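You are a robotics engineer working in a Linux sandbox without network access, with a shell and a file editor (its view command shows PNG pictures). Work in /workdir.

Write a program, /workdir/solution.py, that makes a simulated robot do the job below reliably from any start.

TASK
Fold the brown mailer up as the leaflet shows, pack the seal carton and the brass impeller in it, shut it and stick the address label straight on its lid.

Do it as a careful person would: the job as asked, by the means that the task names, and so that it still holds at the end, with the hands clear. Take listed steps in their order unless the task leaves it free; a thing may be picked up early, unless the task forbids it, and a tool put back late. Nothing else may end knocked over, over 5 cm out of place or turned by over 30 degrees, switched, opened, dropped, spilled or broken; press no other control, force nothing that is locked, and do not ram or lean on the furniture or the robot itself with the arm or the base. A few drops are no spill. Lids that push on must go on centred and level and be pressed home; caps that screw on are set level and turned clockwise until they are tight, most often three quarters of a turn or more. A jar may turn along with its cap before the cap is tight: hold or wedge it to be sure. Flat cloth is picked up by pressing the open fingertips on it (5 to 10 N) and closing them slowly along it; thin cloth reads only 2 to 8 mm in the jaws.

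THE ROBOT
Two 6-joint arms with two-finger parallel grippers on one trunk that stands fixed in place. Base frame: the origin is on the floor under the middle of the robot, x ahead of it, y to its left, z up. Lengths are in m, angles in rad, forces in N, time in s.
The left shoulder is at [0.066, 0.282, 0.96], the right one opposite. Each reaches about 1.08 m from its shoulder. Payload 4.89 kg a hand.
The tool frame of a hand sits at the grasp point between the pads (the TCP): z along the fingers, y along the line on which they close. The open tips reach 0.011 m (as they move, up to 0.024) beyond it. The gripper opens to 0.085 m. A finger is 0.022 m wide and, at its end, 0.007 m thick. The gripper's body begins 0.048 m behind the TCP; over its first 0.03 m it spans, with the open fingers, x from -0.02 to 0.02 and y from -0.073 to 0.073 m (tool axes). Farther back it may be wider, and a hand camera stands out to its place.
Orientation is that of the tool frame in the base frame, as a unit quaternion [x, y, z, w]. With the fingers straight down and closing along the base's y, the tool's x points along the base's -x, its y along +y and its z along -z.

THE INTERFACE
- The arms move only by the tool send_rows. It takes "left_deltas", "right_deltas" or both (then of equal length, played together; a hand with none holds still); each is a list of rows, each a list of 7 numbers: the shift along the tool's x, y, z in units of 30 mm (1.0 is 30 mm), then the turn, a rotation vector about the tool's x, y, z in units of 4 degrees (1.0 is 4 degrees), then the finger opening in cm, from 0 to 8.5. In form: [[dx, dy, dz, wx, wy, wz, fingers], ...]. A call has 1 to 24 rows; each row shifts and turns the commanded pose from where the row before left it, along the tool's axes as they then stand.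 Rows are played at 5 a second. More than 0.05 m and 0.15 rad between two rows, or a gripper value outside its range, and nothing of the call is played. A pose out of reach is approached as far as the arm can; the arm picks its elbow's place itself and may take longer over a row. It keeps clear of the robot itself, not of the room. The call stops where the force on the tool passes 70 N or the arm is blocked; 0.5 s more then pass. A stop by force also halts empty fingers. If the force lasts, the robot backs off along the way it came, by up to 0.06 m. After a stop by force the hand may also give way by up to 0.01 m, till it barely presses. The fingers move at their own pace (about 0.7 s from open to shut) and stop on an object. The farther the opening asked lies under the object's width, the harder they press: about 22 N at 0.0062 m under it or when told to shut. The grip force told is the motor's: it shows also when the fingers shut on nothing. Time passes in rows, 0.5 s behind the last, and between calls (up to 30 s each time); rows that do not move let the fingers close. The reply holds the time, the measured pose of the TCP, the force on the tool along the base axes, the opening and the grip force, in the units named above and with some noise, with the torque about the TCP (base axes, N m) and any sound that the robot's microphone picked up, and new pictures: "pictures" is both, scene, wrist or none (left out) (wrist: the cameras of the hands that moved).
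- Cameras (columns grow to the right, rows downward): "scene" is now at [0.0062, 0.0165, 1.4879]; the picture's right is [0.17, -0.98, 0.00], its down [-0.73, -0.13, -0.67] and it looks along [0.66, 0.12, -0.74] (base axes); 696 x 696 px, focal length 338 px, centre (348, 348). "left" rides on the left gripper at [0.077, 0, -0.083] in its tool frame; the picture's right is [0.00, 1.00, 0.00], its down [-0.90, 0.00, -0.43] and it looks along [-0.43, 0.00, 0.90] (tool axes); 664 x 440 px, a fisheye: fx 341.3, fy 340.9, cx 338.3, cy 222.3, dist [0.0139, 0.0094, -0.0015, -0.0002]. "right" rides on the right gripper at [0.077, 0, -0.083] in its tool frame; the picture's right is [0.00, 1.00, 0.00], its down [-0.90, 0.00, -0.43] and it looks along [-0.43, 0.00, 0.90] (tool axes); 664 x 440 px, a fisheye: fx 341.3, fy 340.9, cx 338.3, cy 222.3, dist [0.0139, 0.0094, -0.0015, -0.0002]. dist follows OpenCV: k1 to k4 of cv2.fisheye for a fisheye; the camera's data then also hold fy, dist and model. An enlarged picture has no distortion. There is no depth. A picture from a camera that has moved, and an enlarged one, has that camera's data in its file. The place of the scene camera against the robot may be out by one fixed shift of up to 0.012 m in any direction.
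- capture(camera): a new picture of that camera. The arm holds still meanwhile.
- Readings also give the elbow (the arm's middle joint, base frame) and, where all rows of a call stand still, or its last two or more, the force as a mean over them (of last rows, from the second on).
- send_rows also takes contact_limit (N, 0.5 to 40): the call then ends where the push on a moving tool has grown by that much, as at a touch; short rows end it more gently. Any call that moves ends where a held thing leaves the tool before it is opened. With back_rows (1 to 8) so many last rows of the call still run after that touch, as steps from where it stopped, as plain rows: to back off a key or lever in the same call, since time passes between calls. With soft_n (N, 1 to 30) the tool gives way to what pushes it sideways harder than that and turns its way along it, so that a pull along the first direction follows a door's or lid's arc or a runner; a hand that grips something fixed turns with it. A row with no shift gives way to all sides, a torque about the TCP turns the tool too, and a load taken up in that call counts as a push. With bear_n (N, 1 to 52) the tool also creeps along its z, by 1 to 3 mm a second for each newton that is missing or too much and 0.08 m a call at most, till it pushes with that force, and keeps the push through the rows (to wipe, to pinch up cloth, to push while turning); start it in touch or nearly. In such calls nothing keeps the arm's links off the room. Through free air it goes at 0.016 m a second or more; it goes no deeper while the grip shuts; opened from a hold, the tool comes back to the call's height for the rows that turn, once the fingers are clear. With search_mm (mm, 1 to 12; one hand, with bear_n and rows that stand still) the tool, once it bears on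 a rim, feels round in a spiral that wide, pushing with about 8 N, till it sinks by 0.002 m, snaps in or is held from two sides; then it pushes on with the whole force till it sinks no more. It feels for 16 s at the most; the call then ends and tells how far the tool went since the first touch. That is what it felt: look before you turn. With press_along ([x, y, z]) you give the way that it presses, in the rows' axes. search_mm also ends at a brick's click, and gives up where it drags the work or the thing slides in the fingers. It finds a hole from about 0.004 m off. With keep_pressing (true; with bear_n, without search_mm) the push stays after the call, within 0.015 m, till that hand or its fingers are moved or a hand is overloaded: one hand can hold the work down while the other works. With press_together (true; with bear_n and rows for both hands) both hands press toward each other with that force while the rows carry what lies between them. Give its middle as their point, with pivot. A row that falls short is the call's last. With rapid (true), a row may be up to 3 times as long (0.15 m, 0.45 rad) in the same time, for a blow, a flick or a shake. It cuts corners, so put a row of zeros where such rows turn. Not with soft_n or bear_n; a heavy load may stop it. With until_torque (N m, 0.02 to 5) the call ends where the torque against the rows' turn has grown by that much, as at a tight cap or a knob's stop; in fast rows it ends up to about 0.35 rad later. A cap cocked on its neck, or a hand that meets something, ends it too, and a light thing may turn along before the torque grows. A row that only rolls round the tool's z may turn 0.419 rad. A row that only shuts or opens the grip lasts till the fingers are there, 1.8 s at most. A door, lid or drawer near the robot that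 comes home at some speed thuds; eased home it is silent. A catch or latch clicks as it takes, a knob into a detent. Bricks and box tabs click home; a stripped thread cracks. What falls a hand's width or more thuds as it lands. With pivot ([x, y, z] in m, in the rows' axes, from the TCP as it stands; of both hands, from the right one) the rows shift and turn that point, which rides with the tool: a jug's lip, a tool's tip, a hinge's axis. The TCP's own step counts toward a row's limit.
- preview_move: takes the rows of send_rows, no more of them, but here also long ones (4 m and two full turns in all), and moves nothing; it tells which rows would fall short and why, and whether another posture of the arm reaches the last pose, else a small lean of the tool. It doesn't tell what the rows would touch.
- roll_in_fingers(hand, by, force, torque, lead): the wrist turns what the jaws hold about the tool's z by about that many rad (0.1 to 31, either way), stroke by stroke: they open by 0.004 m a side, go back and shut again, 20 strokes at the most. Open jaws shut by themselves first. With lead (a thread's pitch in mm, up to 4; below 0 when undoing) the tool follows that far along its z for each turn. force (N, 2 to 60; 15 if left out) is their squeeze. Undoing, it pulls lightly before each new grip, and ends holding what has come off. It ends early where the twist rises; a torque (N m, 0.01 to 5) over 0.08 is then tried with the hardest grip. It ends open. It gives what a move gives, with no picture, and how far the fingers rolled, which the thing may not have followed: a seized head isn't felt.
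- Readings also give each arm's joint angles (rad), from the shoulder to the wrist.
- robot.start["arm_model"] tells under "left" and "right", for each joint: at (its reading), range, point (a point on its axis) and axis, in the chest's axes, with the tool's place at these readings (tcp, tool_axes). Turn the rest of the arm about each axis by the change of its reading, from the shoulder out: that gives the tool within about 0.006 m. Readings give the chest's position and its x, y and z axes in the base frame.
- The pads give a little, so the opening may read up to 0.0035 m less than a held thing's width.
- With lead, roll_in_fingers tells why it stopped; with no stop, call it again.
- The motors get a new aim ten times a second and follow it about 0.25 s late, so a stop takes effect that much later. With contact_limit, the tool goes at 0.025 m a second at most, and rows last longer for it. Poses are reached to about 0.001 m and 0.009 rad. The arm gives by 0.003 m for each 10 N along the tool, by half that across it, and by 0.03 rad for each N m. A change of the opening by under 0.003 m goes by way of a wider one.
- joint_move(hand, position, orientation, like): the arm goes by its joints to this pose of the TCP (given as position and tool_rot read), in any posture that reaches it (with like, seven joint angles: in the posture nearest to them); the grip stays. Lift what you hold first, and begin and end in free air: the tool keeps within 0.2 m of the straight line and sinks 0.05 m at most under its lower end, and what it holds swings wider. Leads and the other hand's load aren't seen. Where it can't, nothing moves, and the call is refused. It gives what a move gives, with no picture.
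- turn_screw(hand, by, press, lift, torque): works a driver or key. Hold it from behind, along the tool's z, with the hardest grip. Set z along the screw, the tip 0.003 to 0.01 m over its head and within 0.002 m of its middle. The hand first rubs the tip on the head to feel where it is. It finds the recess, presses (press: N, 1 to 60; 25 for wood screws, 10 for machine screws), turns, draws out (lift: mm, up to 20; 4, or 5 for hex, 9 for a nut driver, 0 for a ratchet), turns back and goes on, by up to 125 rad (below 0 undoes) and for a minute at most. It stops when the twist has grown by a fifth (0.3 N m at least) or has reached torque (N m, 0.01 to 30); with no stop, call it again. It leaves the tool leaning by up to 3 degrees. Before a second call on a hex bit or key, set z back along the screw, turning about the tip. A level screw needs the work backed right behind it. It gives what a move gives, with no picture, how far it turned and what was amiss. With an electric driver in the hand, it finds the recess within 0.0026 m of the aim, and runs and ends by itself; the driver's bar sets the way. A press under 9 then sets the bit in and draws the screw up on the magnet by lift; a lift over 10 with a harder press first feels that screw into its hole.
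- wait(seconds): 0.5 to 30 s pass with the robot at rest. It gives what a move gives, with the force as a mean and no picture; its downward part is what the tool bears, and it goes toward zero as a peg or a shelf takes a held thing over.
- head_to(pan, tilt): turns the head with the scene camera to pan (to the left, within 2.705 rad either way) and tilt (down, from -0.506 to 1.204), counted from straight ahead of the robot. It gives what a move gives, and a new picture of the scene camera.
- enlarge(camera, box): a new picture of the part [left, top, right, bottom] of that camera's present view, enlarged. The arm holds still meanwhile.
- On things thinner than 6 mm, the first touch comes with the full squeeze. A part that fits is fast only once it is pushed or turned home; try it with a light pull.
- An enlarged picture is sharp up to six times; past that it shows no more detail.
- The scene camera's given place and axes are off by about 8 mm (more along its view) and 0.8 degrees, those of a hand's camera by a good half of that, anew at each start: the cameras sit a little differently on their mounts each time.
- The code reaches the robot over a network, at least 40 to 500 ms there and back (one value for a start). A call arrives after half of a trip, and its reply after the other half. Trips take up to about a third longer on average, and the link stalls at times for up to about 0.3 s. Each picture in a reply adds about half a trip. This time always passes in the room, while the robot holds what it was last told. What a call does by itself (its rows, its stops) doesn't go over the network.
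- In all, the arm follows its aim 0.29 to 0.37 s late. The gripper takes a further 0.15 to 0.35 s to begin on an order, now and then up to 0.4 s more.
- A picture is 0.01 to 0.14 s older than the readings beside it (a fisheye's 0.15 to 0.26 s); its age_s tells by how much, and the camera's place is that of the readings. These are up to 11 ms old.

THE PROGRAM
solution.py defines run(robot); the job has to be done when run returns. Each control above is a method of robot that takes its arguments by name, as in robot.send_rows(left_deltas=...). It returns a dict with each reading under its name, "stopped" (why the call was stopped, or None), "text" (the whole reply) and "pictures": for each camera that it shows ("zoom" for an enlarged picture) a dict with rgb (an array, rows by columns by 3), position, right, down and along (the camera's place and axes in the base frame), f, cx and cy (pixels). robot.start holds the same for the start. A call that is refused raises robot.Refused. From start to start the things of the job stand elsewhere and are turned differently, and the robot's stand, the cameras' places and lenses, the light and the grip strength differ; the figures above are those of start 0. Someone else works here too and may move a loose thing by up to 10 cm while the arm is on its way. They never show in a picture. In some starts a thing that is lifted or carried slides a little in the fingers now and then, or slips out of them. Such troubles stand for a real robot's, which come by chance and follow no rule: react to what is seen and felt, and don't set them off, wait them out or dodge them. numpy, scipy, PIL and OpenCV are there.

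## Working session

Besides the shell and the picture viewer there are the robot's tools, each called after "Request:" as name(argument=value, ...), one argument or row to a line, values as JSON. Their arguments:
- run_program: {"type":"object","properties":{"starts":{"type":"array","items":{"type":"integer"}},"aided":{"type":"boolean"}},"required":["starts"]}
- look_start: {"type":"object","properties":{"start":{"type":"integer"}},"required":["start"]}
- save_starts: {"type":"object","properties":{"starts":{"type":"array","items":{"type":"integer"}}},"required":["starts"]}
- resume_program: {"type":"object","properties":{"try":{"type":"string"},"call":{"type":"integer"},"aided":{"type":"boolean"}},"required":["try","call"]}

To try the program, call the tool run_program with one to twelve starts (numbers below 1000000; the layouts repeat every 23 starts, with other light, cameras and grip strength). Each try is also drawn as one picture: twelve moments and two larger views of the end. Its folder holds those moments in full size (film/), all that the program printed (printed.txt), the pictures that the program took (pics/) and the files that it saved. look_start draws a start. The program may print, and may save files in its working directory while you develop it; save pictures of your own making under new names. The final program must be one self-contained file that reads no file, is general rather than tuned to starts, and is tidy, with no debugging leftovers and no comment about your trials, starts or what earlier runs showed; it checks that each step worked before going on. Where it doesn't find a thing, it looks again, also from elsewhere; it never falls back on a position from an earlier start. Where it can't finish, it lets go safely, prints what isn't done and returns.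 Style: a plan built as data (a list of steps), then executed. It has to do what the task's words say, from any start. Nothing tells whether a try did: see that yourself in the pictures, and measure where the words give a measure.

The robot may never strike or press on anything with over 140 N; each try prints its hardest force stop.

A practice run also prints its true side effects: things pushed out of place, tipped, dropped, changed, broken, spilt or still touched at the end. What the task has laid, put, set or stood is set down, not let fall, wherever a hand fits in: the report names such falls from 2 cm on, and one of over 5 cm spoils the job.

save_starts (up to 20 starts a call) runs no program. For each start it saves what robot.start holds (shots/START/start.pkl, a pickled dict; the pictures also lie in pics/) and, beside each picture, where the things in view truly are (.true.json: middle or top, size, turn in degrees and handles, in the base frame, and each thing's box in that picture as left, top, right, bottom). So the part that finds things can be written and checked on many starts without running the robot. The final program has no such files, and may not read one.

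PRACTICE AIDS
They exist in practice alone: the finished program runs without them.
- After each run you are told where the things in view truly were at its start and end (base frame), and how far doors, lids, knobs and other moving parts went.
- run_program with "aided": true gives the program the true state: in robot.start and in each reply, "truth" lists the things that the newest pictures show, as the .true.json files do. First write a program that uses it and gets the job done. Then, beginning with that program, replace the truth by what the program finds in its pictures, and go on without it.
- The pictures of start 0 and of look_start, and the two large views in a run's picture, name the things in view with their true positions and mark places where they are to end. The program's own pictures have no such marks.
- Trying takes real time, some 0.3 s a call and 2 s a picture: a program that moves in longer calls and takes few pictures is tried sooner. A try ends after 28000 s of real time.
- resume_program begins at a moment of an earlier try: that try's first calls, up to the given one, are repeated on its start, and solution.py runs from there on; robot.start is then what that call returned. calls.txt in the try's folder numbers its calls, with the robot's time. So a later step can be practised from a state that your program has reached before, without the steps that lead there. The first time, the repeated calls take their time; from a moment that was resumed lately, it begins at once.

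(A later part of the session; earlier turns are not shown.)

Request:
run_program(
  starts=[30,31,33,37,39,40,41,42],
  aided=true,
)

```text
start 30: the program ran to its end; ended at 592 s after 296 calls; force stops 0; side effects: none; picture: runs/055_start30/film.png
truly, at the start (base frame, m): brown mailer middle [0.718, 0.066, 0.741], turned -94.0 degrees; seal carton middle [0.766, -0.3, 0.749], turned 39.0 degrees; brown mailer inside top [0.722, 0.066, 0.743], turned -94.0 degrees; brass impeller middle [0.911, -0.233, 0.749], turned 105.0 degrees; address label middle [0.809, 0.376, 0.815], turned -110.0 degrees; brown mailer left front ear middle [0.639, 0.187, 0.741], turned to -0.0 degrees (shut 90.0, open 0.0); brown mailer left wall top middle [0.728, 0.226, 0.741], turned to 0.0 degrees (shut 90.0, open 0.0); brown mailer left inner wall middle [0.731, 0.26, 0.741], turned to 0.0 degrees (shut 90.0, open 0.0); brown mailer left outer wall middle [0.726, 0.191, 0.741], turned to -0.0 degrees (shut 90.0, open 0.0); brown mailer front wall middle [0.63, 0.072, 0.741], turned to 0.0 degrees (shut 90.0, open 0.0); brown mailer left back ear middle [0.812, 0.175, 0.741], turned to 0.0 degrees (shut 90.0, open 0.0); label feeder middle [0.842, 0.364, 0.777], turned -110.0 degrees; brown mailer right inner wall middle [0.704, -0.128, 0.741], turned to 0.0 degrees (shut 90.0, open 0.0); brown mailer back wall middle [0.805, 0.06, 0.741], turned to -0.0 degrees (shut 90.0, open 0.0); brown mailer right wall top middle [0.707, -0.093, 0.741], turned to 0.0 degrees (shut 90.0, open 0.0); brown mailer left lid wing middle [0.899, 0.159, 0.741], turned to 0.0 degrees (shut 90.0, open 0.0)
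truly, at the end (base frame, m): brown mailer middle [0.69, -0.022, 0.741], turned -89.0 degrees; address label middle [0.692, -0.039, 0.804], turned -89.0 degrees; brown mailer left wall top middle [0.689, 0.069, 0.804], turned to 91.0 degrees (shut 90.0, open 0.0); brown mailer right wall top middle [0.691, -0.112, 0.804], turned to 90.6 degrees (shut 90.0, open 0.0); brown mailer left outer wall middle [0.689, 0.072, 0.773], turned to 89.6 degrees (shut 90.0, open 0.0); brown mailer right outer wall middle [0.691, -0.115, 0.773], turned to 89.6 degrees (shut 90.0, open 0.0); brown mailer left inner wall middle [0.689, 0.065, 0.773], turned to 88.4 degrees (shut 90.0, open 0.0); brown mailer left lid wing middle [0.693, 0.059, 0.779], turned to 92.5 degrees (shut 90.0, open 0.0); brown mailer right inner wall middle [0.691, -0.108, 0.773], turned to 88.7 degrees (shut 90.0, open 0.0); brown mailer right lid wing middle [0.695, -0.102, 0.779], turned to 93.5 degrees (shut 90.0, open 0.0); label feeder middle [0.843, 0.364, 0.777], turned -111.0 degrees; scrap tray middle [0.73, -0.52, 0.755], turned -90.0 degrees; brown mailer lid middle [0.693, -0.022, 0.802], turned to 93.6 degrees (shut 90.0, open 0.0); brown mailer front wall middle [0.633, -0.022, 0.773], turned to 89.0 degrees (shut 90.0, open 0.0); brown mailer tuck flap middle [0.637, -0.022, 0.772], turned to 85.7 degrees (shut 90.0, open 0.0); brown mailer back wall middle [0.747, -0.021, 0.773], turned to 88.8 degrees (shut 90.0, open 0.0)
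truly, parts that move: brown mailer left front ear turns from 90 (shut) to 0 (open) degrees: -0 at the start, -0.9 to 158.6 on the way, 89.5 at the end; brown mailer left wall top turns from 90 (shut) to 0 (open) degrees: 0 at the start, 0 to 92.8 on the way, 91 at the end; brown mailer left inner wall turns from 90 (shut) to 0 (open) degrees: 0 at the start, 0 to 109.5 on the way, 88.4 at the end; brown mailer left outer wall turns from 90 (shut) to 0 (open) degrees: -0 at the start, -0 to 90.4 on the way, 89.6 at the end; brown mailer front wall turns from 90 (shut) to 0 (open) degrees: 0 at the start, -1.2 to 134.8 on the way, 89 at the end; brown mailer left back ear turns from 90 (shut) to 0 (open) degrees: 0 at the start, -16.4 to 151.5 on the way, 89.5 at the end; brown mailer right inner wall turns from 90 (shut) to 0 (open) degrees: 0 at the start, 0 to 121.4 on the way, 88.7 at the end; brown mailer back wall turns from 90 (shut) to 0 (open) degrees: -0 at the start, -0.8 to 142.3 on the way, 88.8 at the end
The mailer is folded, packed, shut and labelled.
repeats 17:pack 18:pack

start 31: the program ran to its end; ended at 617 s after 279 calls; force stops 0; side effects: none; picture: runs/055_start31/film.png
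truly, at the start (base frame, m): brown mailer middle [0.759, -0.02, 0.741], turned -110.0 degrees; seal carton middle [0.713, -0.35, 0.749], turned -28.0 degrees; brown mailer inside top [0.763, -0.021, 0.743], turned -110.0 degrees; brass impeller middle [0.877, -0.265, 0.749], turned -136.0 degrees; address label middle [0.798, 0.383, 0.815], turned -103.0 degrees; brown mailer left front ear middle [0.716, 0.118, 0.741], turned to -0.0 degrees (shut 90.0, open 0.0); brown mailer front wall middle [0.676, 0.01, 0.741], turned to 0.0 degrees (shut 90.0, open 0.0); brown mailer left outer wall middle [0.801, 0.098, 0.741], turned to -0.0 degrees (shut 90.0, open 0.0); brown mailer left wall top middle [0.813, 0.131, 0.741], turned to 0.0 degrees (shut 90.0, open 0.0); brown mailer left inner wall middle [0.825, 0.163, 0.741], turned to 0.0 degrees (shut 90.0, open 0.0); brown mailer right inner wall middle [0.693, -0.202, 0.741], turned to 0.0 degrees (shut 90.0, open 0.0); scrap tray middle [0.73, -0.52, 0.755], turned -90.0 degrees; brown mailer right front ear middle [0.638, -0.098, 0.741], turned to -0.0 degrees (shut 90.0, open 0.0); brown mailer right wall top middle [0.705, -0.17, 0.741], turned to 0.0 degrees (shut 90.0, open 0.0); label feeder middle [0.832, 0.375, 0.777], turned -103.0 degrees; brown mailer left back ear middle [0.879, 0.059, 0.741], turned to 0.0 degrees (shut 90.0, open 0.0)
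truly, at the end (base frame, m): brown mailer middle [0.695, -0.005, 0.741], turned -90.0 degrees; address label middle [0.699, -0.024, 0.804], turned -90.0 degrees; brown mailer left wall top middle [0.695, 0.085, 0.804], turned to 92.5 degrees (shut 90.0, open 0.0); brown mailer right wall top middle [0.695, -0.095, 0.804], turned to 91.1 degrees (shut 90.0, open 0.0); brown mailer left outer wall middle [0.695, 0.089, 0.773], turned to 89.6 degrees (shut 90.0, open 0.0); brown mailer right outer wall middle [0.695, -0.098, 0.773], turned to 89.6 degrees (shut 90.0, open 0.0); brown mailer left inner wall middle [0.695, 0.081, 0.773], turned to 86.9 degrees (shut 90.0, open 0.0); brown mailer right inner wall middle [0.695, -0.091, 0.773], turned to 88.3 degrees (shut 90.0, open 0.0); brown mailer right lid wing middle [0.697, -0.085, 0.779], turned to 94.9 degrees (shut 90.0, open 0.0); brown mailer left lid wing middle [0.697, 0.075, 0.779], turned to 95.7 degrees (shut 90.0, open 0.0); label feeder middle [0.832, 0.375, 0.777], turned -104.0 degrees; scrap tray middle [0.73, -0.52, 0.755], turned -90.0 degrees; brown mailer lid middle [0.696, -0.005, 0.802], turned to 92.2 degrees (shut 90.0, open 0.0); brown mailer front wall middle [0.638, -0.005, 0.773], turned to 89.0 degrees (shut 90.0, open 0.0); brown mailer tuck flap middle [0.642, -0.005, 0.772], turned to 87.3 degrees (shut 90.0, open 0.0); brown mailer back wall middle [0.752, -0.005, 0.773], turned to 90.2 degrees (shut 90.0, open 0.0)
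truly, parts that move: brown mailer left front ear turns from 90 (shut) to 0 (open) degrees: -0 at the start, -0.5 to 159.8 on the way, 89.5 at the end; brown mailer front wall turns from 90 (shut) to 0 (open) degrees: 0 at the start, -1.1 to 134.5 on the way, 89 at the end; brown mailer left outer wall turns from 90 (shut) to 0 (open) degrees: -0 at the start, -0 to 90.5 on the way, 89.6 at the end; brown mailer left wall top turns from 90 (shut) to 0 (open) degrees: 0 at the start, 0 to 93.3 on the way, 92.5 at the end; brown mailer left inner wall turns from 90 (shut) to 0 (open) degrees: 0 at the start, 0 to 99.5 on the way, 86.9 at the end; brown mailer right inner wall turns from 90 (shut) to 0 (open) degrees: 0 at the start, 0 to 121.2 on the way, 88.3 at the end; brown mailer right front ear turns from 90 (shut) to 0 (open) degrees: -0 at the start, -0.5 to 159.2 on the way, 89.5 at the end; brown mailer right wall top turns from 90 (shut) to 0 (open) degrees: 0 at the start, 0 to 92.6 on the way, 91.1 at the end
The mailer is folded, packed, shut and labelled.
repeats

start 33: the program ran to its end; ended at 655 s after 288 calls; force stops 0; side effects: none; picture: runs/055_start33/film.png
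truly, at the start (base frame, m): brown mailer middle [0.782, 0.18, 0.741], turned -55.0 degrees; seal carton middle [0.758, -0.165, 0.749], turned 72.0 degrees; brown mailer inside top [0.785, 0.182, 0.743], turned -55.0 degrees; brass impeller middle [0.938, -0.155, 0.749], turned -57.0 degrees; address label middle [0.748, 0.493, 0.815], turned -100.0 degrees; brown mailer left inner wall middle [0.671, 0.339, 0.741], turned to 0.0 degrees (shut 90.0, open 0.0); brown mailer left wall top middle [0.691, 0.311, 0.741], turned to 0.0 degrees (shut 90.0, open 0.0); brown mailer left front ear middle [0.645, 0.225, 0.741], turned to -0.0 degrees (shut 90.0, open 0.0); brown mailer left outer wall middle [0.71, 0.282, 0.741], turned to -0.0 degrees (shut 90.0, open 0.0); brown mailer right front ear middle [0.776, 0.036, 0.741], turned to -0.0 degrees (shut 90.0, open 0.0); label feeder middle [0.783, 0.487, 0.777], turned -100.0 degrees; brown mailer front wall middle [0.71, 0.13, 0.741], turned to 0.0 degrees (shut 90.0, open 0.0); brown mailer left back ear middle [0.787, 0.324, 0.741], turned to 0.0 degrees (shut 90.0, open 0.0)
truly, at the end (base frame, m): brown mailer middle [0.742, 0.081, 0.741], turned -91.0 degrees; address label middle [0.741, 0.064, 0.804], turned -91.0 degrees; label feeder middle [0.783, 0.487, 0.777], turned -100.0 degrees; brown mailer right wall top middle [0.741, -0.009, 0.805], turned to 90.3 degrees (shut 90.0, open 0.0); brown mailer left wall top middle [0.743, 0.171, 0.804], turned to 91.9 degrees (shut 90.0, open 0.0); brown mailer right front ear middle [0.709, -0.009, 0.772], turned to 89.5 degrees (shut 90.0, open 0.0); brown mailer right outer wall middle [0.74, -0.013, 0.773], turned to 89.6 degrees (shut 90.0, open 0.0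); brown mailer left outer wall middle [0.743, 0.174, 0.773], turned to 89.6 degrees (shut 90.0, open 0.0); brown mailer right inner wall middle [0.741, -0.005, 0.773], turned to 89.0 degrees (shut 90.0, open 0.0); brown mailer left inner wall middle [0.743, 0.167, 0.773], turned to 87.5 degrees (shut 90.0, open 0.0); brown mailer right lid wing middle [0.743, 0.001, 0.779], turned to 94.6 degrees (shut 90.0, open 0.0); brown mailer left lid wing middle [0.745, 0.161, 0.779], turned to 95.5 degrees (shut 90.0, open 0.0); scrap tray middle [0.78, -0.42, 0.755], turned -90.0 degrees; brown mailer lid middle [0.743, 0.081, 0.802], turned to 92.2 degrees (shut 90.0, open 0.0); brown mailer front wall middle [0.685, 0.082, 0.773], turned to 89.0 degrees (shut 90.0, open 0.0); brown mailer tuck flap middle [0.688, 0.082, 0.772], turned to 87.3 degrees (shut 90.0, open 0.0)
truly, parts that move: brown mailer left inner wall turns from 90 (shut) to 0 (open) degrees: 0 at the start, 0 to 109.5 on the way, 87.5 at the end; brown mailer left wall top turns from 90 (shut) to 0 (open) degrees: 0 at the start, 0 to 92.5 on the way, 91.9 at the end; brown mailer left front ear turns from 90 (shut) to 0 (open) degrees: -0 at the start, -0 to 154 on the way, 89.5 at the end; brown mailer left outer wall turns from 90 (shut) to 0 (open) degrees: -0 at the start, -0 to 90.4 on the way, 89.6 at the end; brown mailer right front ear turns from 90 (shut) to 0 (open) degrees: -0 at the start, -0 to 163.5 on the way, 89.5 at the end; brown mailer front wall turns from 90 (shut) to 0 (open) degrees: 0 at the start, -1.2 to 132.5 on the way, 89 at the end; brown mailer left back ear turns from 90 (shut) to 0 (open) degrees: 0 at the start, -18.6 to 147.2 on the way, 89.5 at the end; brown mailer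 left lid wing turns from 90 (shut) to 0 (open) degrees: 0 at the start, -0.6 to 171.3 on the way, 95.5 at the end
The mailer is folded, packed, shut and labelled.
repeats 3:slide_blank

start 37: the program ran to its end; ended at 593 s after 267 calls; force stops 0; side effects: ml impeller was dropped, not set down; brass impeller was let fall 6 cm into its place; picture: runs/055_start37/film.png
truly, at the start (base frame, m): brown mailer middle [0.763, 0.099, 0.741], turned -108.0 degrees; seal carton middle [0.73, -0.261, 0.749], turned 135.0 degrees; brown mailer inside top [0.766, 0.098, 0.743], turned -108.0 degrees; brass impeller middle [0.88, -0.184, 0.749], turned -67.0 degrees; address label middle [0.773, 0.44, 0.815], turned -66.0 degrees; brown mailer right inner wall middle [0.704, -0.086, 0.741], turned to 0.0 degrees (shut 90.0, open 0.0); brown mailer right wall top middle [0.714, -0.053, 0.741], turned to 0.0 degrees (shut 90.0, open 0.0); brown mailer left front ear middle [0.715, 0.235, 0.741], turned to -0.0 degrees (shut 90.0, open 0.0); brown mailer right front ear middle [0.645, 0.016, 0.741], turned to -0.0 degrees (shut 90.0, open 0.0); brown mailer right outer wall middle [0.725, -0.02, 0.741], turned to -0.0 degrees (shut 90.0, open 0.0); label feeder middle [0.805, 0.454, 0.777], turned -66.0 degrees; brown mailer front wall middle [0.679, 0.126, 0.741], turned to 0.0 degrees (shut 90.0, open 0.0); brown mailer right back ear middle [0.81, -0.037, 0.741], turned to 0.0 degrees (shut 90.0, open 0.0); brown mailer left wall top middle [0.811, 0.251, 0.741], turned to 0.0 degrees (shut 90.0, open 0.0); brown mailer left inner wall middle [0.821, 0.284, 0.741], turned to 0.0 degrees (shut 90.0, open 0.0); brown mailer left outer wall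 middle [0.8, 0.218, 0.741], turned to -0.0 degrees (shut 90.0, open 0.0)
truly, at the end (base frame, m): brown mailer middle [0.742, 0.044, 0.741], turned -89.0 degrees; address label middle [0.744, 0.025, 0.804], turned -89.0 degrees; label feeder middle [0.805, 0.454, 0.777], turned -66.0 degrees; brown mailer right wall top middle [0.744, -0.046, 0.804], turned to 90.9 degrees (shut 90.0, open 0.0); brown mailer left wall top middle [0.74, 0.134, 0.804], turned to 91.4 degrees (shut 90.0, open 0.0); brown mailer right outer wall middle [0.744, -0.05, 0.773], turned to 89.6 degrees (shut 90.0, open 0.0); brown mailer left outer wall middle [0.74, 0.137, 0.773], turned to 89.6 degrees (shut 90.0, open 0.0); brown mailer right inner wall middle [0.743, -0.042, 0.773], turned to 88.5 degrees (shut 90.0, open 0.0); brown mailer left inner wall middle [0.74, 0.13, 0.773], turned to 88.0 degrees (shut 90.0, open 0.0); brown mailer right lid wing middle [0.746, -0.036, 0.779], turned to 93.9 degrees (shut 90.0, open 0.0); brown mailer left lid wing middle [0.743, 0.125, 0.779], turned to 93.2 degrees (shut 90.0, open 0.0); scrap tray middle [0.78, -0.47, 0.755], turned -90.0 degrees; brown mailer lid middle [0.744, 0.044, 0.802], turned to 92.7 degrees (shut 90.0, open 0.0); brown mailer front wall middle [0.685, 0.043, 0.773], turned to 89.0 degrees (shut 90.0, open 0.0); brown mailer tuck flap middle [0.689, 0.043, 0.772], turned to 86.7 degrees (shut 90.0, open 0.0); brown mailer back wall middle [0.798, 0.045, 0.773], turned to 89.7 degrees (shut 90.0, open 0.0)
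truly, parts that move: brown mailer right inner wall turns from 90 (shut) to 0 (open) degrees: 0 at the start, 0 to 120.9 on the way, 88.5 at the end; brown mailer right wall top turns from 90 (shut) to 0 (open) degrees: 0 at the start, 0 to 92.3 on the way, 90.9 at the end; brown mailer left front ear turns from 90 (shut) to 0 (open) degrees: -0 at the start, -1 to 156.3 on the way, 89.5 at the end; brown mailer right front ear turns from 90 (shut) to 0 (open) degrees: -0 at the start, -1 to 156.7 on the way, 89.5 at the end; brown mailer right outer wall turns from 90 (shut) to 0 (open) degrees: -0 at the start, -0 to 90.4 on the way, 89.6 at the end; brown mailer front wall turns from 90 (shut) to 0 (open) degrees: 0 at the start, -1.2 to 134.8 on the way, 89 at the end; brown mailer right back ear turns from 90 (shut) to 0 (open) degrees: 0 at the start, -18 to 148.4 on the way, 89.5 at the end; brown mailer left wall top turns from 90 (shut) to 0 (open) degrees: 0 at the start, 0 to 92.9 on the way, 91.4 at the end
The mailer is folded, packed, shut and labelled.
repeats

start 39: the program ran to its end; ended at 552 s after 275 calls; force stops 0; side effects: none; picture: runs/055_start39/film.png
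truly, at the start (base frame, m): brown mailer middle [0.796, 0.183, 0.741], turned -87.0 degrees; seal carton middle [0.688, -0.203, 0.749], turned 128.0 degrees; brown mailer inside top [0.8, 0.183, 0.743], turned -87.0 degrees; brass impeller middle [0.876, -0.124, 0.749], turned 170.0 degrees; address label middle [0.878, 0.456, 0.815], turned -121.0 degrees; brown mailer left front ear middle [0.704, 0.294, 0.741], turned to -0.0 degrees (shut 90.0, open 0.0); brown mailer left inner wall middle [0.787, 0.377, 0.741], turned to 0.0 degrees (shut 90.0, open 0.0); brown mailer left wall top middle [0.788, 0.343, 0.741], turned to 0.0 degrees (shut 90.0, open 0.0); scrap tray middle [0.73, -0.42, 0.755], turned -90.0 degrees; brown mailer right front ear middle [0.714, 0.064, 0.741], turned to -0.0 degrees (shut 90.0, open 0.0); brown mailer left outer wall middle [0.79, 0.308, 0.741], turned to -0.0 degrees (shut 90.0, open 0.0); brown mailer right inner wall middle [0.804, -0.011, 0.741], turned to 0.0 degrees (shut 90.0, open 0.0); brown mailer front wall middle [0.708, 0.179, 0.741], turned to 0.0 degrees (shut 90.0, open 0.0); brown mailer right wall top middle [0.803, 0.023, 0.741], turned to 0.0 degrees (shut 90.0, open 0.0); brown mailer right outer wall middle [0.801, 0.058, 0.741], turned to -0.0 degrees (shut 90.0, open 0.0)
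truly, at the end (base frame, m): brown mailer middle [0.682, 0.095, 0.741], turned -87.0 degrees; address label middle [0.685, 0.078, 0.804], turned -86.0 degrees; brown mailer right wall top middle [0.688, 0.005, 0.805], turned to 89.8 degrees (shut 90.0, open 0.0); brown mailer left wall top middle [0.677, 0.185, 0.804], turned to 91.0 degrees (shut 90.0, open 0.0); brown mailer right outer wall middle [0.688, 0.002, 0.773], turned to 89.6 degrees (shut 90.0, open 0.0); brown mailer left outer wall middle [0.677, 0.188, 0.773], turned to 89.6 degrees (shut 90.0, open 0.0); brown mailer right inner wall middle [0.688, 0.009, 0.774], turned to 89.6 degrees (shut 90.0, open 0.0); brown mailer left inner wall middle [0.677, 0.181, 0.773], turned to 88.3 degrees (shut 90.0, open 0.0); brown mailer right lid wing middle [0.689, 0.015, 0.779], turned to 93.8 degrees (shut 90.0, open 0.0); brown mailer left lid wing middle [0.679, 0.175, 0.779], turned to 94.1 degrees (shut 90.0, open 0.0); scrap tray middle [0.73, -0.42, 0.755], turned -90.0 degrees; brown mailer lid middle [0.683, 0.095, 0.802], turned to 91.5 degrees (shut 90.0, open 0.0); brown mailer front wall middle [0.626, 0.091, 0.773], turned to 89.0 degrees (shut 90.0, open 0.0); brown mailer tuck flap middle [0.629, 0.092, 0.772], turned to 88.1 degrees (shut 90.0, open 0.0); label feeder middle [0.908, 0.437, 0.777], turned -121.0 degrees; brown mailer back wall middle [0.738, 0.098, 0.773], turned to 90.9 degrees (shut 90.0, open 0.0)
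truly, parts that move: brown mailer left front ear turns from 90 (shut) to 0 (open) degrees: -0 at the start, -0.1 to 161.1 on the way, 89.5 at the end; brown mailer left inner wall turns from 90 (shut) to 0 (open) degrees: 0 at the start, 0 to 104.4 on the way, 88.3 at the end; brown mailer left wall top turns from 90 (shut) to 0 (open) degrees: 0 at the start, 0 to 91.3 on the way, 91 at the end; brown mailer right front ear turns from 90 (shut) to 0 (open) degrees: -0 at the start, -0 to 160.7 on the way, 89.5 at the end; brown mailer left outer wall turns from 90 (shut) to 0 (open) degrees: -0 at the start, -0 to 90.4 on the way, 89.6 at the end; brown mailer right inner wall turns from 90 (shut) to 0 (open) degrees: 0 at the start, 0 to 111.2 on the way, 89.6 at the end; brown mailer front wall turns from 90 (shut) to 0 (open) degrees: 0 at the start, -1.2 to 133 on the way, 89 at the end; brown mailer right wall top turns from 90 (shut) to 0 (open) degrees: 0 at the start, 0 to 91.1 on the way, 89.8 at the end
The mailer is folded, packed, shut and labelled.
repeats 3:slide_blank

start 40: the program ran to its end; ended at 642 s after 296 calls; force stops 0; side effects: none; picture: runs/055_start40/film.png
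truly, at the start (base frame, m): brown mailer middle [0.731, 0.057, 0.741], turned -77.0 degrees; seal carton middle [0.959, -0.168, 0.749], turned -59.0 degrees; brown mailer inside top [0.735, 0.057, 0.743], turned -77.0 degrees; brass impeller middle [0.749, -0.253, 0.749], turned -168.0 degrees; address label middle [0.854, 0.361, 0.815], turned -57.0 degrees; brown mailer left inner wall middle [0.688, 0.246, 0.741], turned to 0.0 degrees (shut 90.0, open 0.0); brown mailer left wall top middle [0.696, 0.213, 0.741], turned to 0.0 degrees (shut 90.0, open 0.0); brown mailer left front ear middle [0.621, 0.15, 0.741], turned to -0.0 degrees (shut 90.0, open 0.0); brown mailer left outer wall middle [0.703, 0.179, 0.741], turned to -0.0 degrees (shut 90.0, open 0.0); brown mailer right front ear middle [0.671, -0.075, 0.741], turned to -0.0 degrees (shut 90.0, open 0.0); brown mailer left back ear middle [0.79, 0.188, 0.741], turned to 0.0 degrees (shut 90.0, open 0.0); brown mailer right inner wall middle [0.773, -0.133, 0.741], turned to 0.0 degrees (shut 90.0, open 0.0); brown mailer right wall top middle [0.766, -0.099, 0.741], turned to 0.0 degrees (shut 90.0, open 0.0); brown mailer front wall middle [0.645, 0.037, 0.741], turned to 0.0 degrees (shut 90.0, open 0.0); brown mailer right outer wall middle [0.758, -0.065, 0.741], turned to -0.0 degrees (shut 90.0, open 0.0); label feeder middle [0.884, 0.38, 0.777], turned -57.0 degrees
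truly, at the end (base frame, m): brown mailer middle [0.691, 0.027, 0.741], turned -91.0 degrees; address label middle [0.694, 0.01, 0.804], turned -91.0 degrees; brown mailer left wall top middle [0.693, 0.117, 0.804], turned to 92.6 degrees (shut 90.0, open 0.0); brown mailer right wall top middle [0.689, -0.063, 0.804], turned to 91.4 degrees (shut 90.0, open 0.0); brown mailer left outer wall middle [0.693, 0.121, 0.773], turned to 89.6 degrees (shut 90.0, open 0.0); brown mailer right outer wall middle [0.689, -0.066, 0.773], turned to 89.6 degrees (shut 90.0, open 0.0); brown mailer left inner wall middle [0.693, 0.113, 0.773], turned to 86.8 degrees (shut 90.0, open 0.0); brown mailer right inner wall middle [0.689, -0.059, 0.773], turned to 87.9 degrees (shut 90.0, open 0.0); brown mailer left lid wing middle [0.695, 0.107, 0.779], turned to 95.3 degrees (shut 90.0, open 0.0); brown mailer right lid wing middle [0.691, -0.053, 0.779], turned to 95.7 degrees (shut 90.0, open 0.0); label feeder middle [0.884, 0.38, 0.777], turned -57.0 degrees; brown mailer lid middle [0.693, 0.027, 0.802], turned to 92.3 degrees (shut 90.0, open 0.0); brown mailer front wall middle [0.634, 0.028, 0.773], turned to 88.9 degrees (shut 90.0, open 0.0); brown mailer tuck flap middle [0.638, 0.028, 0.772], turned to 87.1 degrees (shut 90.0, open 0.0); scrap tray middle [0.73, -0.52, 0.755], turned -90.0 degrees; brown mailer back wall middle [0.748, 0.026, 0.773], turned to 90.1 degrees (shut 90.0, open 0.0)
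truly, parts that move: brown mailer left inner wall turns from 90 (shut) to 0 (open) degrees: 0 at the start, 0 to 107.9 on the way, 86.8 at the end; brown mailer left wall top turns from 90 (shut) to 0 (open) degrees: 0 at the start, 0 to 93.7 on the way, 92.6 at the end; brown mailer left front ear turns from 90 (shut) to 0 (open) degrees: -0 at the start, -0 to 156 on the way, 89.5 at the end; brown mailer left outer wall turns from 90 (shut) to 0 (open) degrees: -0 at the start, -0 to 90.4 on the way, 89.6 at the end; brown mailer right front ear turns from 90 (shut) to 0 (open) degrees: -0 at the start, -0 to 158.4 on the way, 89.5 at the end; brown mailer left back ear turns from 90 (shut) to 0 (open) degrees: 0 at the start, -17.5 to 148.7 on the way, 89.5 at the end; brown mailer right inner wall turns from 90 (shut) to 0 (open) degrees: 0 at the start, 0 to 120.4 on the way, 87.9 at the end; brown mailer right wall top turns from 90 (shut) to 0 (open) degrees: 0 at the start, 0 to 93 on the way, 91.4 at the end
The mailer is folded, packed, shut and labelled.
repeats 18:pack

start 41: the program ran to its end; ended at 606 s after 287 calls; force stops 0; side effects: none; picture: runs/055_start41/film.png
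truly, at the start (base frame, m): brown mailer middle [0.758, 0.025, 0.741], turned -73.0 degrees; seal carton middle [0.719, -0.257, 0.749], turned 97.0 degrees; brown mailer inside top [0.761, 0.026, 0.743], turned -73.0 degrees; brass impeller middle [0.966, -0.206, 0.749], turned 147.0 degrees; address label middle [0.962, 0.306, 0.815], turned -106.0 degrees; brown mailer left inner wall middle [0.702, 0.211, 0.741], turned to 0.0 degrees (shut 90.0, open 0.0); brown mailer left wall top middle [0.712, 0.178, 0.741], turned to 0.0 degrees (shut 90.0, open 0.0); brown mailer left front ear middle [0.642, 0.11, 0.741], turned to -0.0 degrees (shut 90.0, open 0.0); brown mailer left outer wall middle [0.722, 0.145, 0.741], turned to -0.0 degrees (shut 90.0, open 0.0); brown mailer left back ear middle [0.808, 0.16, 0.741], turned to 0.0 degrees (shut 90.0, open 0.0); brown mailer right front ear middle [0.708, -0.11, 0.741], turned to -0.0 degrees (shut 90.0, open 0.0); brown mailer front wall middle [0.674, 0.0, 0.741], turned to 0.0 degrees (shut 90.0, open 0.0); brown mailer left lid wing middle [0.895, 0.176, 0.741], turned to 0.0 degrees (shut 90.0, open 0.0); brown mailer right inner wall middle [0.813, -0.161, 0.741], turned to 0.0 degrees (shut 90.0, open 0.0); brown mailer back wall middle [0.842, 0.05, 0.741], turned to -0.0 degrees (shut 90.0, open 0.0); brown mailer right wall top middle [0.804, -0.128, 0.741], turned to 0.0 degrees (shut 90.0, open 0.0)
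truly, at the end (base frame, m): brown mailer middle [0.733, 0.019, 0.741], turned -90.0 degrees; address label middle [0.734, 0.002, 0.804], turned -89.0 degrees; brown mailer left wall top middle [0.733, 0.109, 0.804], turned to 91.2 degrees (shut 90.0, open 0.0); brown mailer right wall top middle [0.734, -0.071, 0.804], turned to 90.6 degrees (shut 90.0, open 0.0); brown mailer left outer wall middle [0.732, 0.113, 0.773], turned to 89.6 degrees (shut 90.0, open 0.0); brown mailer right outer wall middle [0.734, -0.074, 0.773], turned to 89.6 degrees (shut 90.0, open 0.0); brown mailer left inner wall middle [0.733, 0.106, 0.773], turned to 88.2 degrees (shut 90.0, open 0.0); brown mailer left lid wing middle [0.734, 0.101, 0.779], turned to 91.3 degrees (shut 90.0, open 0.0); brown mailer right inner wall middle [0.734, -0.067, 0.773], turned to 88.7 degrees (shut 90.0, open 0.0); brown mailer right lid wing middle [0.735, -0.061, 0.779], turned to 94.3 degrees (shut 90.0, open 0.0); brown mailer lid middle [0.734, 0.019, 0.802], turned to 91.7 degrees (shut 90.0, open 0.0); scrap tray middle [0.78, -0.52, 0.755], turned -90.0 degrees; brown mailer front wall middle [0.676, 0.019, 0.773], turned to 89.0 degrees (shut 90.0, open 0.0); brown mailer tuck flap middle [0.68, 0.019, 0.772], turned to 87.8 degrees (shut 90.0, open 0.0); brown mailer back wall middle [0.789, 0.02, 0.773], turned to 90.7 degrees (shut 90.0, open 0.0); label feeder middle [0.996, 0.296, 0.777], turned -106.0 degrees
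truly, parts that move: brown mailer left inner wall turns from 90 (shut) to 0 (open) degrees: 0 at the start, 0 to 109.3 on the way, 88.2 at the end; brown mailer left wall top turns from 90 (shut) to 0 (open) degrees: 0 at the start, 0 to 92.7 on the way, 91.2 at the end; brown mailer left front ear turns from 90 (shut) to 0 (open) degrees: -0 at the start, -0 to 157 on the way, 89.5 at the end; brown mailer left outer wall turns from 90 (shut) to 0 (open) degrees: -0 at the start, -0 to 90.4 on the way, 89.6 at the end; brown mailer left back ear turns from 90 (shut) to 0 (open) degrees: 0 at the start, -20.7 to 147.2 on the way, 89.5 at the end; brown mailer right front ear turns from 90 (shut) to 0 (open) degrees: -0 at the start, -0 to 157.7 on the way, 89.5 at the end; brown mailer front wall turns from 90 (shut) to 0 (open) degrees: 0 at the start, -1.3 to 133.3 on the way, 89 at the end; brown mailer left lid wing turns from 90 (shut) to 0 (open) degrees: 0 at the start, -0.8 to 168.7 on the way, 91.3 at the end
The mailer is folded, packed, shut and labelled.
repeats

start 42: the program ran to its end; ended at 557 s after 268 calls; force stops 0; side effects: none; picture: runs/055_start42/film.png
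truly, at the start (base frame, m): brown mailer middle [0.742, 0.029, 0.741], turned -86.0 degrees; seal carton middle [0.746, -0.303, 0.749], turned 97.0 degrees; brown mailer inside top [0.745, 0.029, 0.743], turned -86.0 degrees; brass impeller middle [0.874, -0.303, 0.749], turned 55.0 degrees; address label middle [0.848, 0.279, 0.815], turned -60.0 degrees; brown mailer left front ear middle [0.648, 0.138, 0.741], turned to -0.0 degrees (shut 90.0, open 0.0); brown mailer left wall top middle [0.731, 0.188, 0.741], turned to 0.0 degrees (shut 90.0, open 0.0); brown mailer left outer wall middle [0.734, 0.154, 0.741], turned to -0.0 degrees (shut 90.0, open 0.0); brown mailer left inner wall middle [0.729, 0.223, 0.741], turned to 0.0 degrees (shut 90.0, open 0.0); brown mailer left back ear middle [0.821, 0.149, 0.741], turned to 0.0 degrees (shut 90.0, open 0.0); brown mailer front wall middle [0.654, 0.023, 0.741], turned to 0.0 degrees (shut 90.0, open 0.0); label feeder middle [0.879, 0.297, 0.777], turned -60.0 degrees; brown mailer back wall middle [0.83, 0.034, 0.741], turned to -0.0 degrees (shut 90.0, open 0.0); scrap tray middle [0.73, -0.52, 0.755], turned -90.0 degrees; brown mailer left lid wing middle [0.909, 0.145, 0.741], turned to 0.0 degrees (shut 90.0, open 0.0); brown mailer right front ear middle [0.662, -0.091, 0.741], turned to -0.0 degrees (shut 90.0, open 0.0)
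truly, at the end (base frame, m): brown mailer middle [0.686, -0.048, 0.741], turned -90.0 degrees; address label middle [0.688, -0.068, 0.804], turned -91.0 degrees; brown mailer right wall top middle [0.685, -0.139, 0.804], turned to 91.0 degrees (shut 90.0, open 0.0); brown mailer left wall top middle [0.686, 0.042, 0.804], turned to 92.4 degrees (shut 90.0, open 0.0); brown mailer left front ear middle [0.654, 0.042, 0.772], turned to 89.5 degrees (shut 90.0, open 0.0); brown mailer right outer wall middle [0.685, -0.142, 0.773], turned to 89.6 degrees (shut 90.0, open 0.0); brown mailer left outer wall middle [0.686, 0.045, 0.773], turned to 89.6 degrees (shut 90.0, open 0.0); brown mailer right inner wall middle [0.685, -0.135, 0.773], turned to 88.4 degrees (shut 90.0, open 0.0); brown mailer right lid wing middle [0.688, -0.13, 0.779], turned to 91.6 degrees (shut 90.0, open 0.0); brown mailer left inner wall middle [0.686, 0.038, 0.773], turned to 86.9 degrees (shut 90.0, open 0.0); brown mailer left lid wing middle [0.689, 0.033, 0.779], turned to 92.1 degrees (shut 90.0, open 0.0); scrap tray middle [0.73, -0.52, 0.755], turned -90.0 degrees; label feeder middle [0.883, 0.298, 0.777], turned -56.0 degrees; brown mailer lid middle [0.688, -0.048, 0.802], turned to 92.7 degrees (shut 90.0, open 0.0); brown mailer front wall middle [0.629, -0.048, 0.773], turned to 89.0 degrees (shut 90.0, open 0.0); brown mailer tuck flap middle [0.633, -0.048, 0.772], turned to 86.7 degrees (shut 90.0, open 0.0)
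truly, parts that move: brown mailer left front ear turns from 90 (shut) to 0 (open) degrees: -0 at the start, -0 to 156 on the way, 89.5 at the end; brown mailer left wall top turns from 90 (shut) to 0 (open) degrees: 0 at the start, 0 to 93.5 on the way, 92.4 at the end; brown mailer left outer wall turns from 90 (shut) to 0 (open) degrees: -0 at the start, -0 to 90.4 on the way, 89.6 at the end; brown mailer left inner wall turns from 90 (shut) to 0 (open) degrees: 0 at the start, -0.2 to 102.9 on the way, 86.9 at the end; brown mailer left back ear turns from 90 (shut) to 0 (open) degrees: 0 at the start, -19.3 to 150.7 on the way, 89.5 at the end; brown mailer front wall turns from 90 (shut) to 0 (open) degrees: 0 at the start, -1.2 to 127.9 on the way, 89 at the end; brown mailer back wall turns from 90 (shut) to 0 (open) degrees: -0 at the start, -0.9 to 143.3 on the way, 89.7 at the end; brown mailer left lid wing turns from 90 (shut) to 0 (open) degrees: 0 at the start, -0.4 to 170 on the way, 92.1 at the end
The mailer is folded, packed, shut and labelled.
repeats 3:slide_blank
```

```bash
cd /workdir && for s in 37 30 40; do echo == $s; sed -n '/^16 /,/^19 /p' runs/055_start$s/log.txt | grep -v "as much as" | cut -c1-170; done
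```

```text
== 37
16 seat_wall: True c131 t320 Ba=85
      c132 R[308.5  -4.6  89.9] F[ 0.   0.6 -0.1] g71.8 
    find c133 carton True [ 730. -262.  -45.] true [ 730. -261.  135.]
      c134 R[310.9  -3.6  33. ] F[-0.1  0.3  0. ] g71.8 
      c135 R[308.4  -4.4  10.4] F[ 0.3 -0.8 -0.7] g71.8 
      c136 R[309.3  -4.5  12. ] F[ 0.  -0.4  1.6] g48.1 
      c137 R[309.2  -3.6  34.6] F[1.1 0.7 0.7] g48.1 
      c138 R[308.3   2.1  34.1] F[-0.1  0.7 -0.4] g48.1 
    fit c139 q0.95 true-est(-0.8 -1.2 z1.0 yaw -0.0 tilt 0) Ba 85/85 Li -0/0
      c140 R[188.5   2.8  34.7] F[-0.7  0.1 -0.3] g48.1 
      c141 R[-11.7   2.1  21.2] F[-0.2  0.3  0.3] g48.1 
      c142 R[-11.8   2.    7.7] F[-0.1  0.2  1.4] g48.1 touch
      c143 R[-11.6   2.3   8.9] F[-0.   0.2  0.1] g55.8 
      c144 R[-41.4   0.4  20.4] F[ 0.9 -0.   0.8] g59.3 
      c145 R[-18.    1.6  70. ] F[-0.  -0.2 -0.8] g60.0 
      c146 R[-21.    2.3 111. ] F[-0.1 -0.   0.5] g60.0 
    find c147 carton True [736.3  83.2   0. ] true [ 735.   84. -180.]
      c148 R[292.  -70.3 155.7] F[0.3 0.3 0.4] g0.0 
    fit c149 q0.95 true-est(-0.5 -1.3 z1.0 yaw -0.0 tilt 0) Ba 85/85 Li -0/0
17 pack: True c149 t350 Ba=85
      c150 R[318.5  99.1  90.9] F[-0.   0.8 -0.1] g76.1 
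    find c151 impeller True [ 832.6 -272.9    0. ] true [ 832. -273.  -66.]
      c152 R[319.4  97.7  31.2] F[-0.5  0.7 -0.3] g76.4 
      c153 R[319.7  98.9   9.9] F[0.3 0.2 0.2] g76.2 
      c154 R[320.6  99.   12.3] F[0.  0.  0.3] g51.1 
      c155 R[320.6  98.8  34.7] F[-0.7  0.6 -0.2] g51.1 
      c156 R[320.9   2.2  32.7] F[ 0.   0.  -1.5] g51.1 
    fit c157 q0.96 true-est(-0.6 -1.5 z1.0 yaw -0.0 tilt 0) Ba 85/85 Li -0/0
      c158 R[192.    1.5  33.8] F[ 0.   1.  -1.4] g51.1 
    c159 !! stopped in row 9 (right hand): the held thing left the tool; the commanded pose is now the measured one
      c159 R[27.8  0.  83.6] F[ 1.   0.2 -0.3] g42.9 touch
      c160 R[28.   0.6 83.8] F[ 0.  -0.   0.2] g60.1 
      c161 R[ 28.9   0.8 109.7] F[-0.2  0.1  0.3] g60.1 
    find c162 impeller True [738.5   4.6   0. ] true [738.   5. -90.]
      c163 R[292.  -70.4 154.8] F[-0.1 -0.8  0.1] g0.0 
    fit c164 q0.96 true-est(-0.6 -1.5 z1.0 yaw 0.0 tilt 0) Ba 85/85 Li -0/0
18 pack: True c164 t376 Ba=85
      c165 L[-104.5   64.9  106.7] F[ 0.  -0.6 -0.1] g44.7 
      c166 L[-111.4   65.7  109.6] F[ 0.7 -0.9  0.3] g13.6 
      c167 L[-109.2   65.5  108. ] F[ 0.3 -0.5  0.1] g3.1 
19 take_wing: True c167 t384 Ba=85
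== 30
16 seat_wall: True c131 t300 Ba=85
      c132 R[279.5  88.5  87.9] F[-0.3  0.9 -0.2] g73.0 
    find c133 carton True [ 765. -300.   39.] true [ 766. -300.   39.]
      c134 R[278.5  89.1  34.1] F[-1.   0.1  0.6] g73.0 
      c135 R[278.2  92.5   9.4] F[-0.5 -0.2 -0.1] g73.0 
      c136 R[279.3  91.6  12.5] F[-0.1 -0.4  0.5] g48.3 
      c137 R[278.4  92.5  34.4] F[-0.9  0.1 -0.3] g48.3 
      c138 R[279.7   0.1  34.9] F[ 0.4 -0.9 -0.4] g48.3 
    fit c139 q0.96 true-est(-0.7 -1.6 z1.0 yaw 0.1 tilt 0) Ba 85/85 Li -1/0
      c140 R[188.9   3.3  33.4] F[-0.1  0.8 -0.4] g38.9 
      c141 R[189.1   2.2  34.2] F[-0.  -0.1  0.2] g57.1 
      c142 R[192.3   3.1 109.8] F[ 0.1 -0.3  0.3] g57.1 
    find c143 carton True [ 679.6 -229.7   -2. ] true [ 680. -230.   -2.]
      c144 R[288.  -72.2 153.1] F[ 0.4 -0.5  0.3] g0.1 
    fit c145 q0.97 true-est(-0.7 -1.5 z1.0 yaw 0.1 tilt 0) Ba 85/85 Li -1/0
17 pack: False c145 t319 Ba=85
      c146 R[213.4   3.1  89.7] F[-0.3  0.1  0.2] g71.9 
    find c147 carton True [ 680.6 -230.7   -2. ] true [ 680. -230.   -2.]
      c148 R[211.2   4.5  32.9] F[-0.7  0.3  0. ] g71.9 
      c149 R[213.    4.9  10.3] F[-1.2  0.6  0.9] g71.9 
      c150 R[214.1   4.2  11.6] F[ 0.2 -0.2  0.2] g48.0 
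      c151 R[214.3   4.3  34. ] F[ 0.7 -0.4 -0.8] g48.0 
      c152 R[262.8   2.6  33.4] F[-0.6 -0.   0.4] g48.0 
    fit c153 q0.97 true-est(-0.7 -1.6 z1.0 yaw 0.1 tilt 0) Ba 85/85 Li -1/0
      c154 R[190.5   3.3  34.3] F[-0.1  0.4 -0.5] g48.0 
      c155 R[-10.6   2.2  22.1] F[ 0.3  0.2 -0.7] g48.0 
      c156 R[-10.7   3.3   7.5] F[-0.1 -0.1 -0.3] g48.0 touch
      c157 R[-10.6   3.2   9. ] F[-0.2  0.1  0.1] g55.8 
      c158 R[-42.2   2.9  22.3] F[-0.4  0.2  0.2] g60.1 
      c159 R[-21.    2.1  68.9] F[-0.4  0.1 -0.8] g60.1 
      c160 R[-20.    4.4 108. ] F[-0.  -0.6  0.5] g60.1 
    find c161 carton True [689.6  20.2  -2. ] true [688.  20.  -2.]
      c162 R[290.6 -72.1 155.3] F[ 0.5  0.3 -0.3] g0.1 
    fit c163 q0.96 true-est(-1.0 -1.7 z1.0 yaw 0.1 tilt 0) Ba 85/85 Li -1/0
17 pack: True c163 t346 Ba=85
      c164 R[299.  185.8  89.5] F[-0.2  0.8 -0. ] g76.7 
    find c165 impeller True [ 864. -320.    0.] true [ 864. -320.  105.]
      c166 R[295.6 191.3  32.9] F[0.7 0.3 0.2] g76.7 
      c167 R[294.9 191.4  10.6] F[-0.6  0.9  0.2] g76.7 
      c168 R[296.3 190.2  11.8] F[-0.2 -0.1  0.2] g52.0 
      c169 R[296.6 190.6  35. ] F[ 0.3 -0.3  0.5] g52.0 
    c170 !! stopped in row 3 (right hand): the held thing left the tool; the commanded pose is now the measured one
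      c170 R[297.1 187.1  34.6] F[ 0.7 -0.9 -0.5] g42.8 touch
    fit c171 q0.95 true-est(-1.1 -1.9 z1.0 yaw 0.1 tilt 0) Ba 85/85 Li -1/0
      c172 R[296.6 188.   36.6] F[-0.1  0.2  0. ] g59.7 
      c173 R[297.9 188.9 111.9] F[ 0.2 -0.4  0.1] g59.7 
    find c174 impeller True [ 863.7 -319.9    0. ] true [ 864. -320.  109.]
      c175 R[289.5 -69.3 154.2] F[ 0.  -0.1 -0.5] g0.0 
    fit c176 q0.96 true-est(-0.9 -1.7 z1.0 yaw 0.1 tilt 0) Ba 85/85 Li -1/0
18 pack: False c176 t365 Ba=85
      c177 R[295.8 188.8  87.1] F[-0.4  0.5  0.2] g76.3 
    find c178 impeller True [ 863.7 -319.9    0. ] true [ 864. -320.  109.]
      c179 R[294.7 189.1  32.6] F[ 0.1 -0.5  0.2] g76.3 
      c180 R[296.9 190.3  10. ] F[-1.2 -0.   0.4] g76.3 
      c181 R[296.9 191.1  12.2] F[-0.1  0.   0.1] g51.5 
      c182 R[298.  191.5  33.3] F[ 0.1  0.  -1.8] g51.5 
      c183 R[298.    1.5  33.7] F[ 0.  -0.1 -1.7] g51.5 
    fit c184 q0.97 true-est(-1.0 -1.7 z1.0 yaw 0.1 tilt 0) Ba 85/85 Li -1/0
      c185 R[183.9   1.6  35.1] F[ 0.8  0.  -0.3] g51.5 
      c186 R[28.7  2.1 23.8] F[-0.   0.8 -0.6] g51.5 
      c187 R[26.   1.3  7.3] F[ 0.6 -0.4 -0.1] g51.5 touch
      c188 R[24.9  2.   9.3] F[0.3 0.1 0.1] g60.0 
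      c189 R[ 26.6  -0.7 109. ] F[ 0.1 -0.2  0.3] g60.0 
    find c190 impeller True [685.9 -43.1   0. ] true [685. -43.  78.]
      c191 R[289.7 -70.9 155.4] F[0.1 0.5 0.3] g0.3 
    fit c192 q0.97 true-est(-1.0 -1.8 z1.0 yaw 0.1 tilt 0) Ba 85/85 Li -1/0
18 pack: True c192 t392 Ba=85
      c193 L[-107.2   66.8  107.3] F[-0.5 -0.   0.4] g45.6 
      c194 L[-109.3   66.1  109. ] F[-0.   0.2  0.7] g14.2 
      c195 L[-108.1   64.9  107.4] F[-0.  -0.2  0.3] g2.5 
19 take_wing: True c195 t400 Ba=85
== 40
16 seat_wall: True c146 t346 Ba=85 LI=86
      c147 R[348.5  -1.1  92.5] F[0.1 0.2 0.2] g71.8 
    find c148 carton True [ 679.4 -319.9  -58. ] true [ 680. -320.  -58.]
      c149 R[350.4   0.8  34.9] F[-0.1  0.4  0.8] g71.8 
      c150 R[348.7   0.8   9.4] F[-0.6 -0.6  0.8] g71.8 
      c151 R[347.9  -1.5  10.7] F[-0.  -0.4  0.2] g48.0 
      c152 R[347.2  -3.9  33.3] F[-0.5  0.3 -0.2] g48.0 
      c153 R[348.4   3.3  33.1] F[-0.2 -0.1  0.2] g48.0 
    fit c154 q0.94 true-est(-0.4 -1.5 z1.0 yaw -0.2 tilt 0) Ba 85/85 Li -1/0
      c155 R[190.7   2.2  34.1] F[-0.6  0.1 -0.2] g48.0 
      c156 R[-14.6   2.6  20.4] F[-0.   0.2 -0.3] g48.0 
      c157 R[-12.1   2.8   6.8] F[0.3 0.  1.8] g48.0 touch
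      c158 R[-12.2   2.6   7.9] F[ 0.1 -0.3 -0.1] g56.1 
      c159 R[-39.5   2.9  19.6] F[-0.8  0.4  0.8] g60.0 
      c160 R[-20.2   1.1  70. ] F[-0.1  0.1 -0.2] g60.0 
      c161 R[-19.5   2.6 111.4] F[ 0.2 -0.1  0.3] g60.0 
    find c162 carton True [690.5  63.5   0. ] true [689.  64.  -1.]
      c163 R[291.7 -69.3 152.4] F[ 0.6 -0.6 -0.2] g0.0 
    fit c164 q0.94 true-est(-0.1 -1.6 z1.0 yaw -0.2 tilt 0) Ba 85/85 Li -1/0
17 pack: True c164 t377 Ba=85 LI=86
      c165 R[348.3  93.9  93.1] F[-0.1  0.7  0.4] g76.4 
    find c166 impeller True [ 775.4 -319.3    0. ] true [ 776. -320. -168.]
      c167 R[346.6  95.2  32.7] F[-0.5 -0.2 -0.2] g76.4 
      c168 R[346.6  96.   10.7] F[-0.4  0.1  0.1] g76.4 
      c169 R[346.2  95.8  12.1] F[-0.   0.1  0.3] g52.1 
      c170 R[345.   95.7  31.7] F[ 0.8  0.4 -1.3] g52.1 
    c171 !! stopped in row 5 (right hand): the held thing left the tool; the commanded pose is now the measured one
      c171 R[347.4   2.8  34.7] F[-0.2 -0.1 -0.2] g43.7 touch
    fit c172 q0.93 true-est(-0.1 -1.6 z1.0 yaw -0.2 tilt 0) Ba 85/85 Li -1/0
      c173 R[347.4   2.9  35.6] F[0.1 0.  0.3] g60.8 
      c174 R[347.5   2.5 111.5] F[-0.2 -0.3  0.7] g60.8 
    find c175 impeller True [ 718.9 -318.5    0. ] true [ 720. -319.  169.]
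      c176 R[290.8 -72.1 156.6] F[ 0.   0.  -0.3] g0.0 
    fit c177 q0.93 true-est(-0.1 -1.6 z1.0 yaw -0.2 tilt 0) Ba 85/85 Li -1/0
18 pack: False c177 t399 Ba=85 LI=86
      c178 R[347.2  41.6  90.3] F[0.1 0.4 0.1] g76.6 
    find c179 impeller True [ 718.9 -318.5    0. ] true [ 720. -319.  169.]
      c180 R[346.9  36.7  32.3] F[-0.6 -0.6 -0.5] g76.6 
      c181 R[346.9  39.7   9.4] F[-0.5 -0.3  0.8] g76.6 
      c182 R[346.9  39.5  10.4] F[-0.   0.3  0.3] g51.6 
      c183 R[347.1  38.5  35.9] F[-0.8 -0.3 -0.6] g51.6 
      c184 R[348.2   2.9  30.8] F[-0.4 -0.  -0.9] g51.6 
    fit c185 q0.95 true-est(-0.2 -1.6 z1.0 yaw -0.2 tilt 0) Ba 85/85 Li -1/0
      c186 R[188.3   1.3  35.3] F[-0.4  0.3 -1.6] g51.6 
      c187 R[23.8  1.6 21.3] F[-0.5 -1.2 -0.9] g51.6 
      c188 R[24.9  2.2  5.8] F[ 0.1 -0.5 -0.2] g51.6 touch
      c189 R[25.   2.1  6.6] F[-0.3  0.   0.1] g60.7 
      c190 R[ 22.7   2.7 110.4] F[ 0.3 -0.6  0.6] g60.7 
    find c191 impeller True [686.5   4.8   0. ] true [686.   4. 137.]
      c192 R[291.8 -71.7 154. ] F[-0.2 -0.4  0.6] g0.3 
    fit c193 q0.94 true-est(-0.2 -1.6 z1.0 yaw -0.3 tilt 0) Ba 85/85 Li -1/0
18 pack: True c193 t426 Ba=85 LI=86
      c194 L[-106.8   63.4  107.6] F[ 0.4 -0.1 -0.4] g45.1 
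      c195 L[-109.9   66.7  110. ] F[-0.4 -0.1 -0.6] g14.2 
      c196 L[-107.8   66.3  107.8] F[ 0.2 -0.8  0.8] g3.2 
19 take_wing: True c196 t434 Ba=85 LI=86
```

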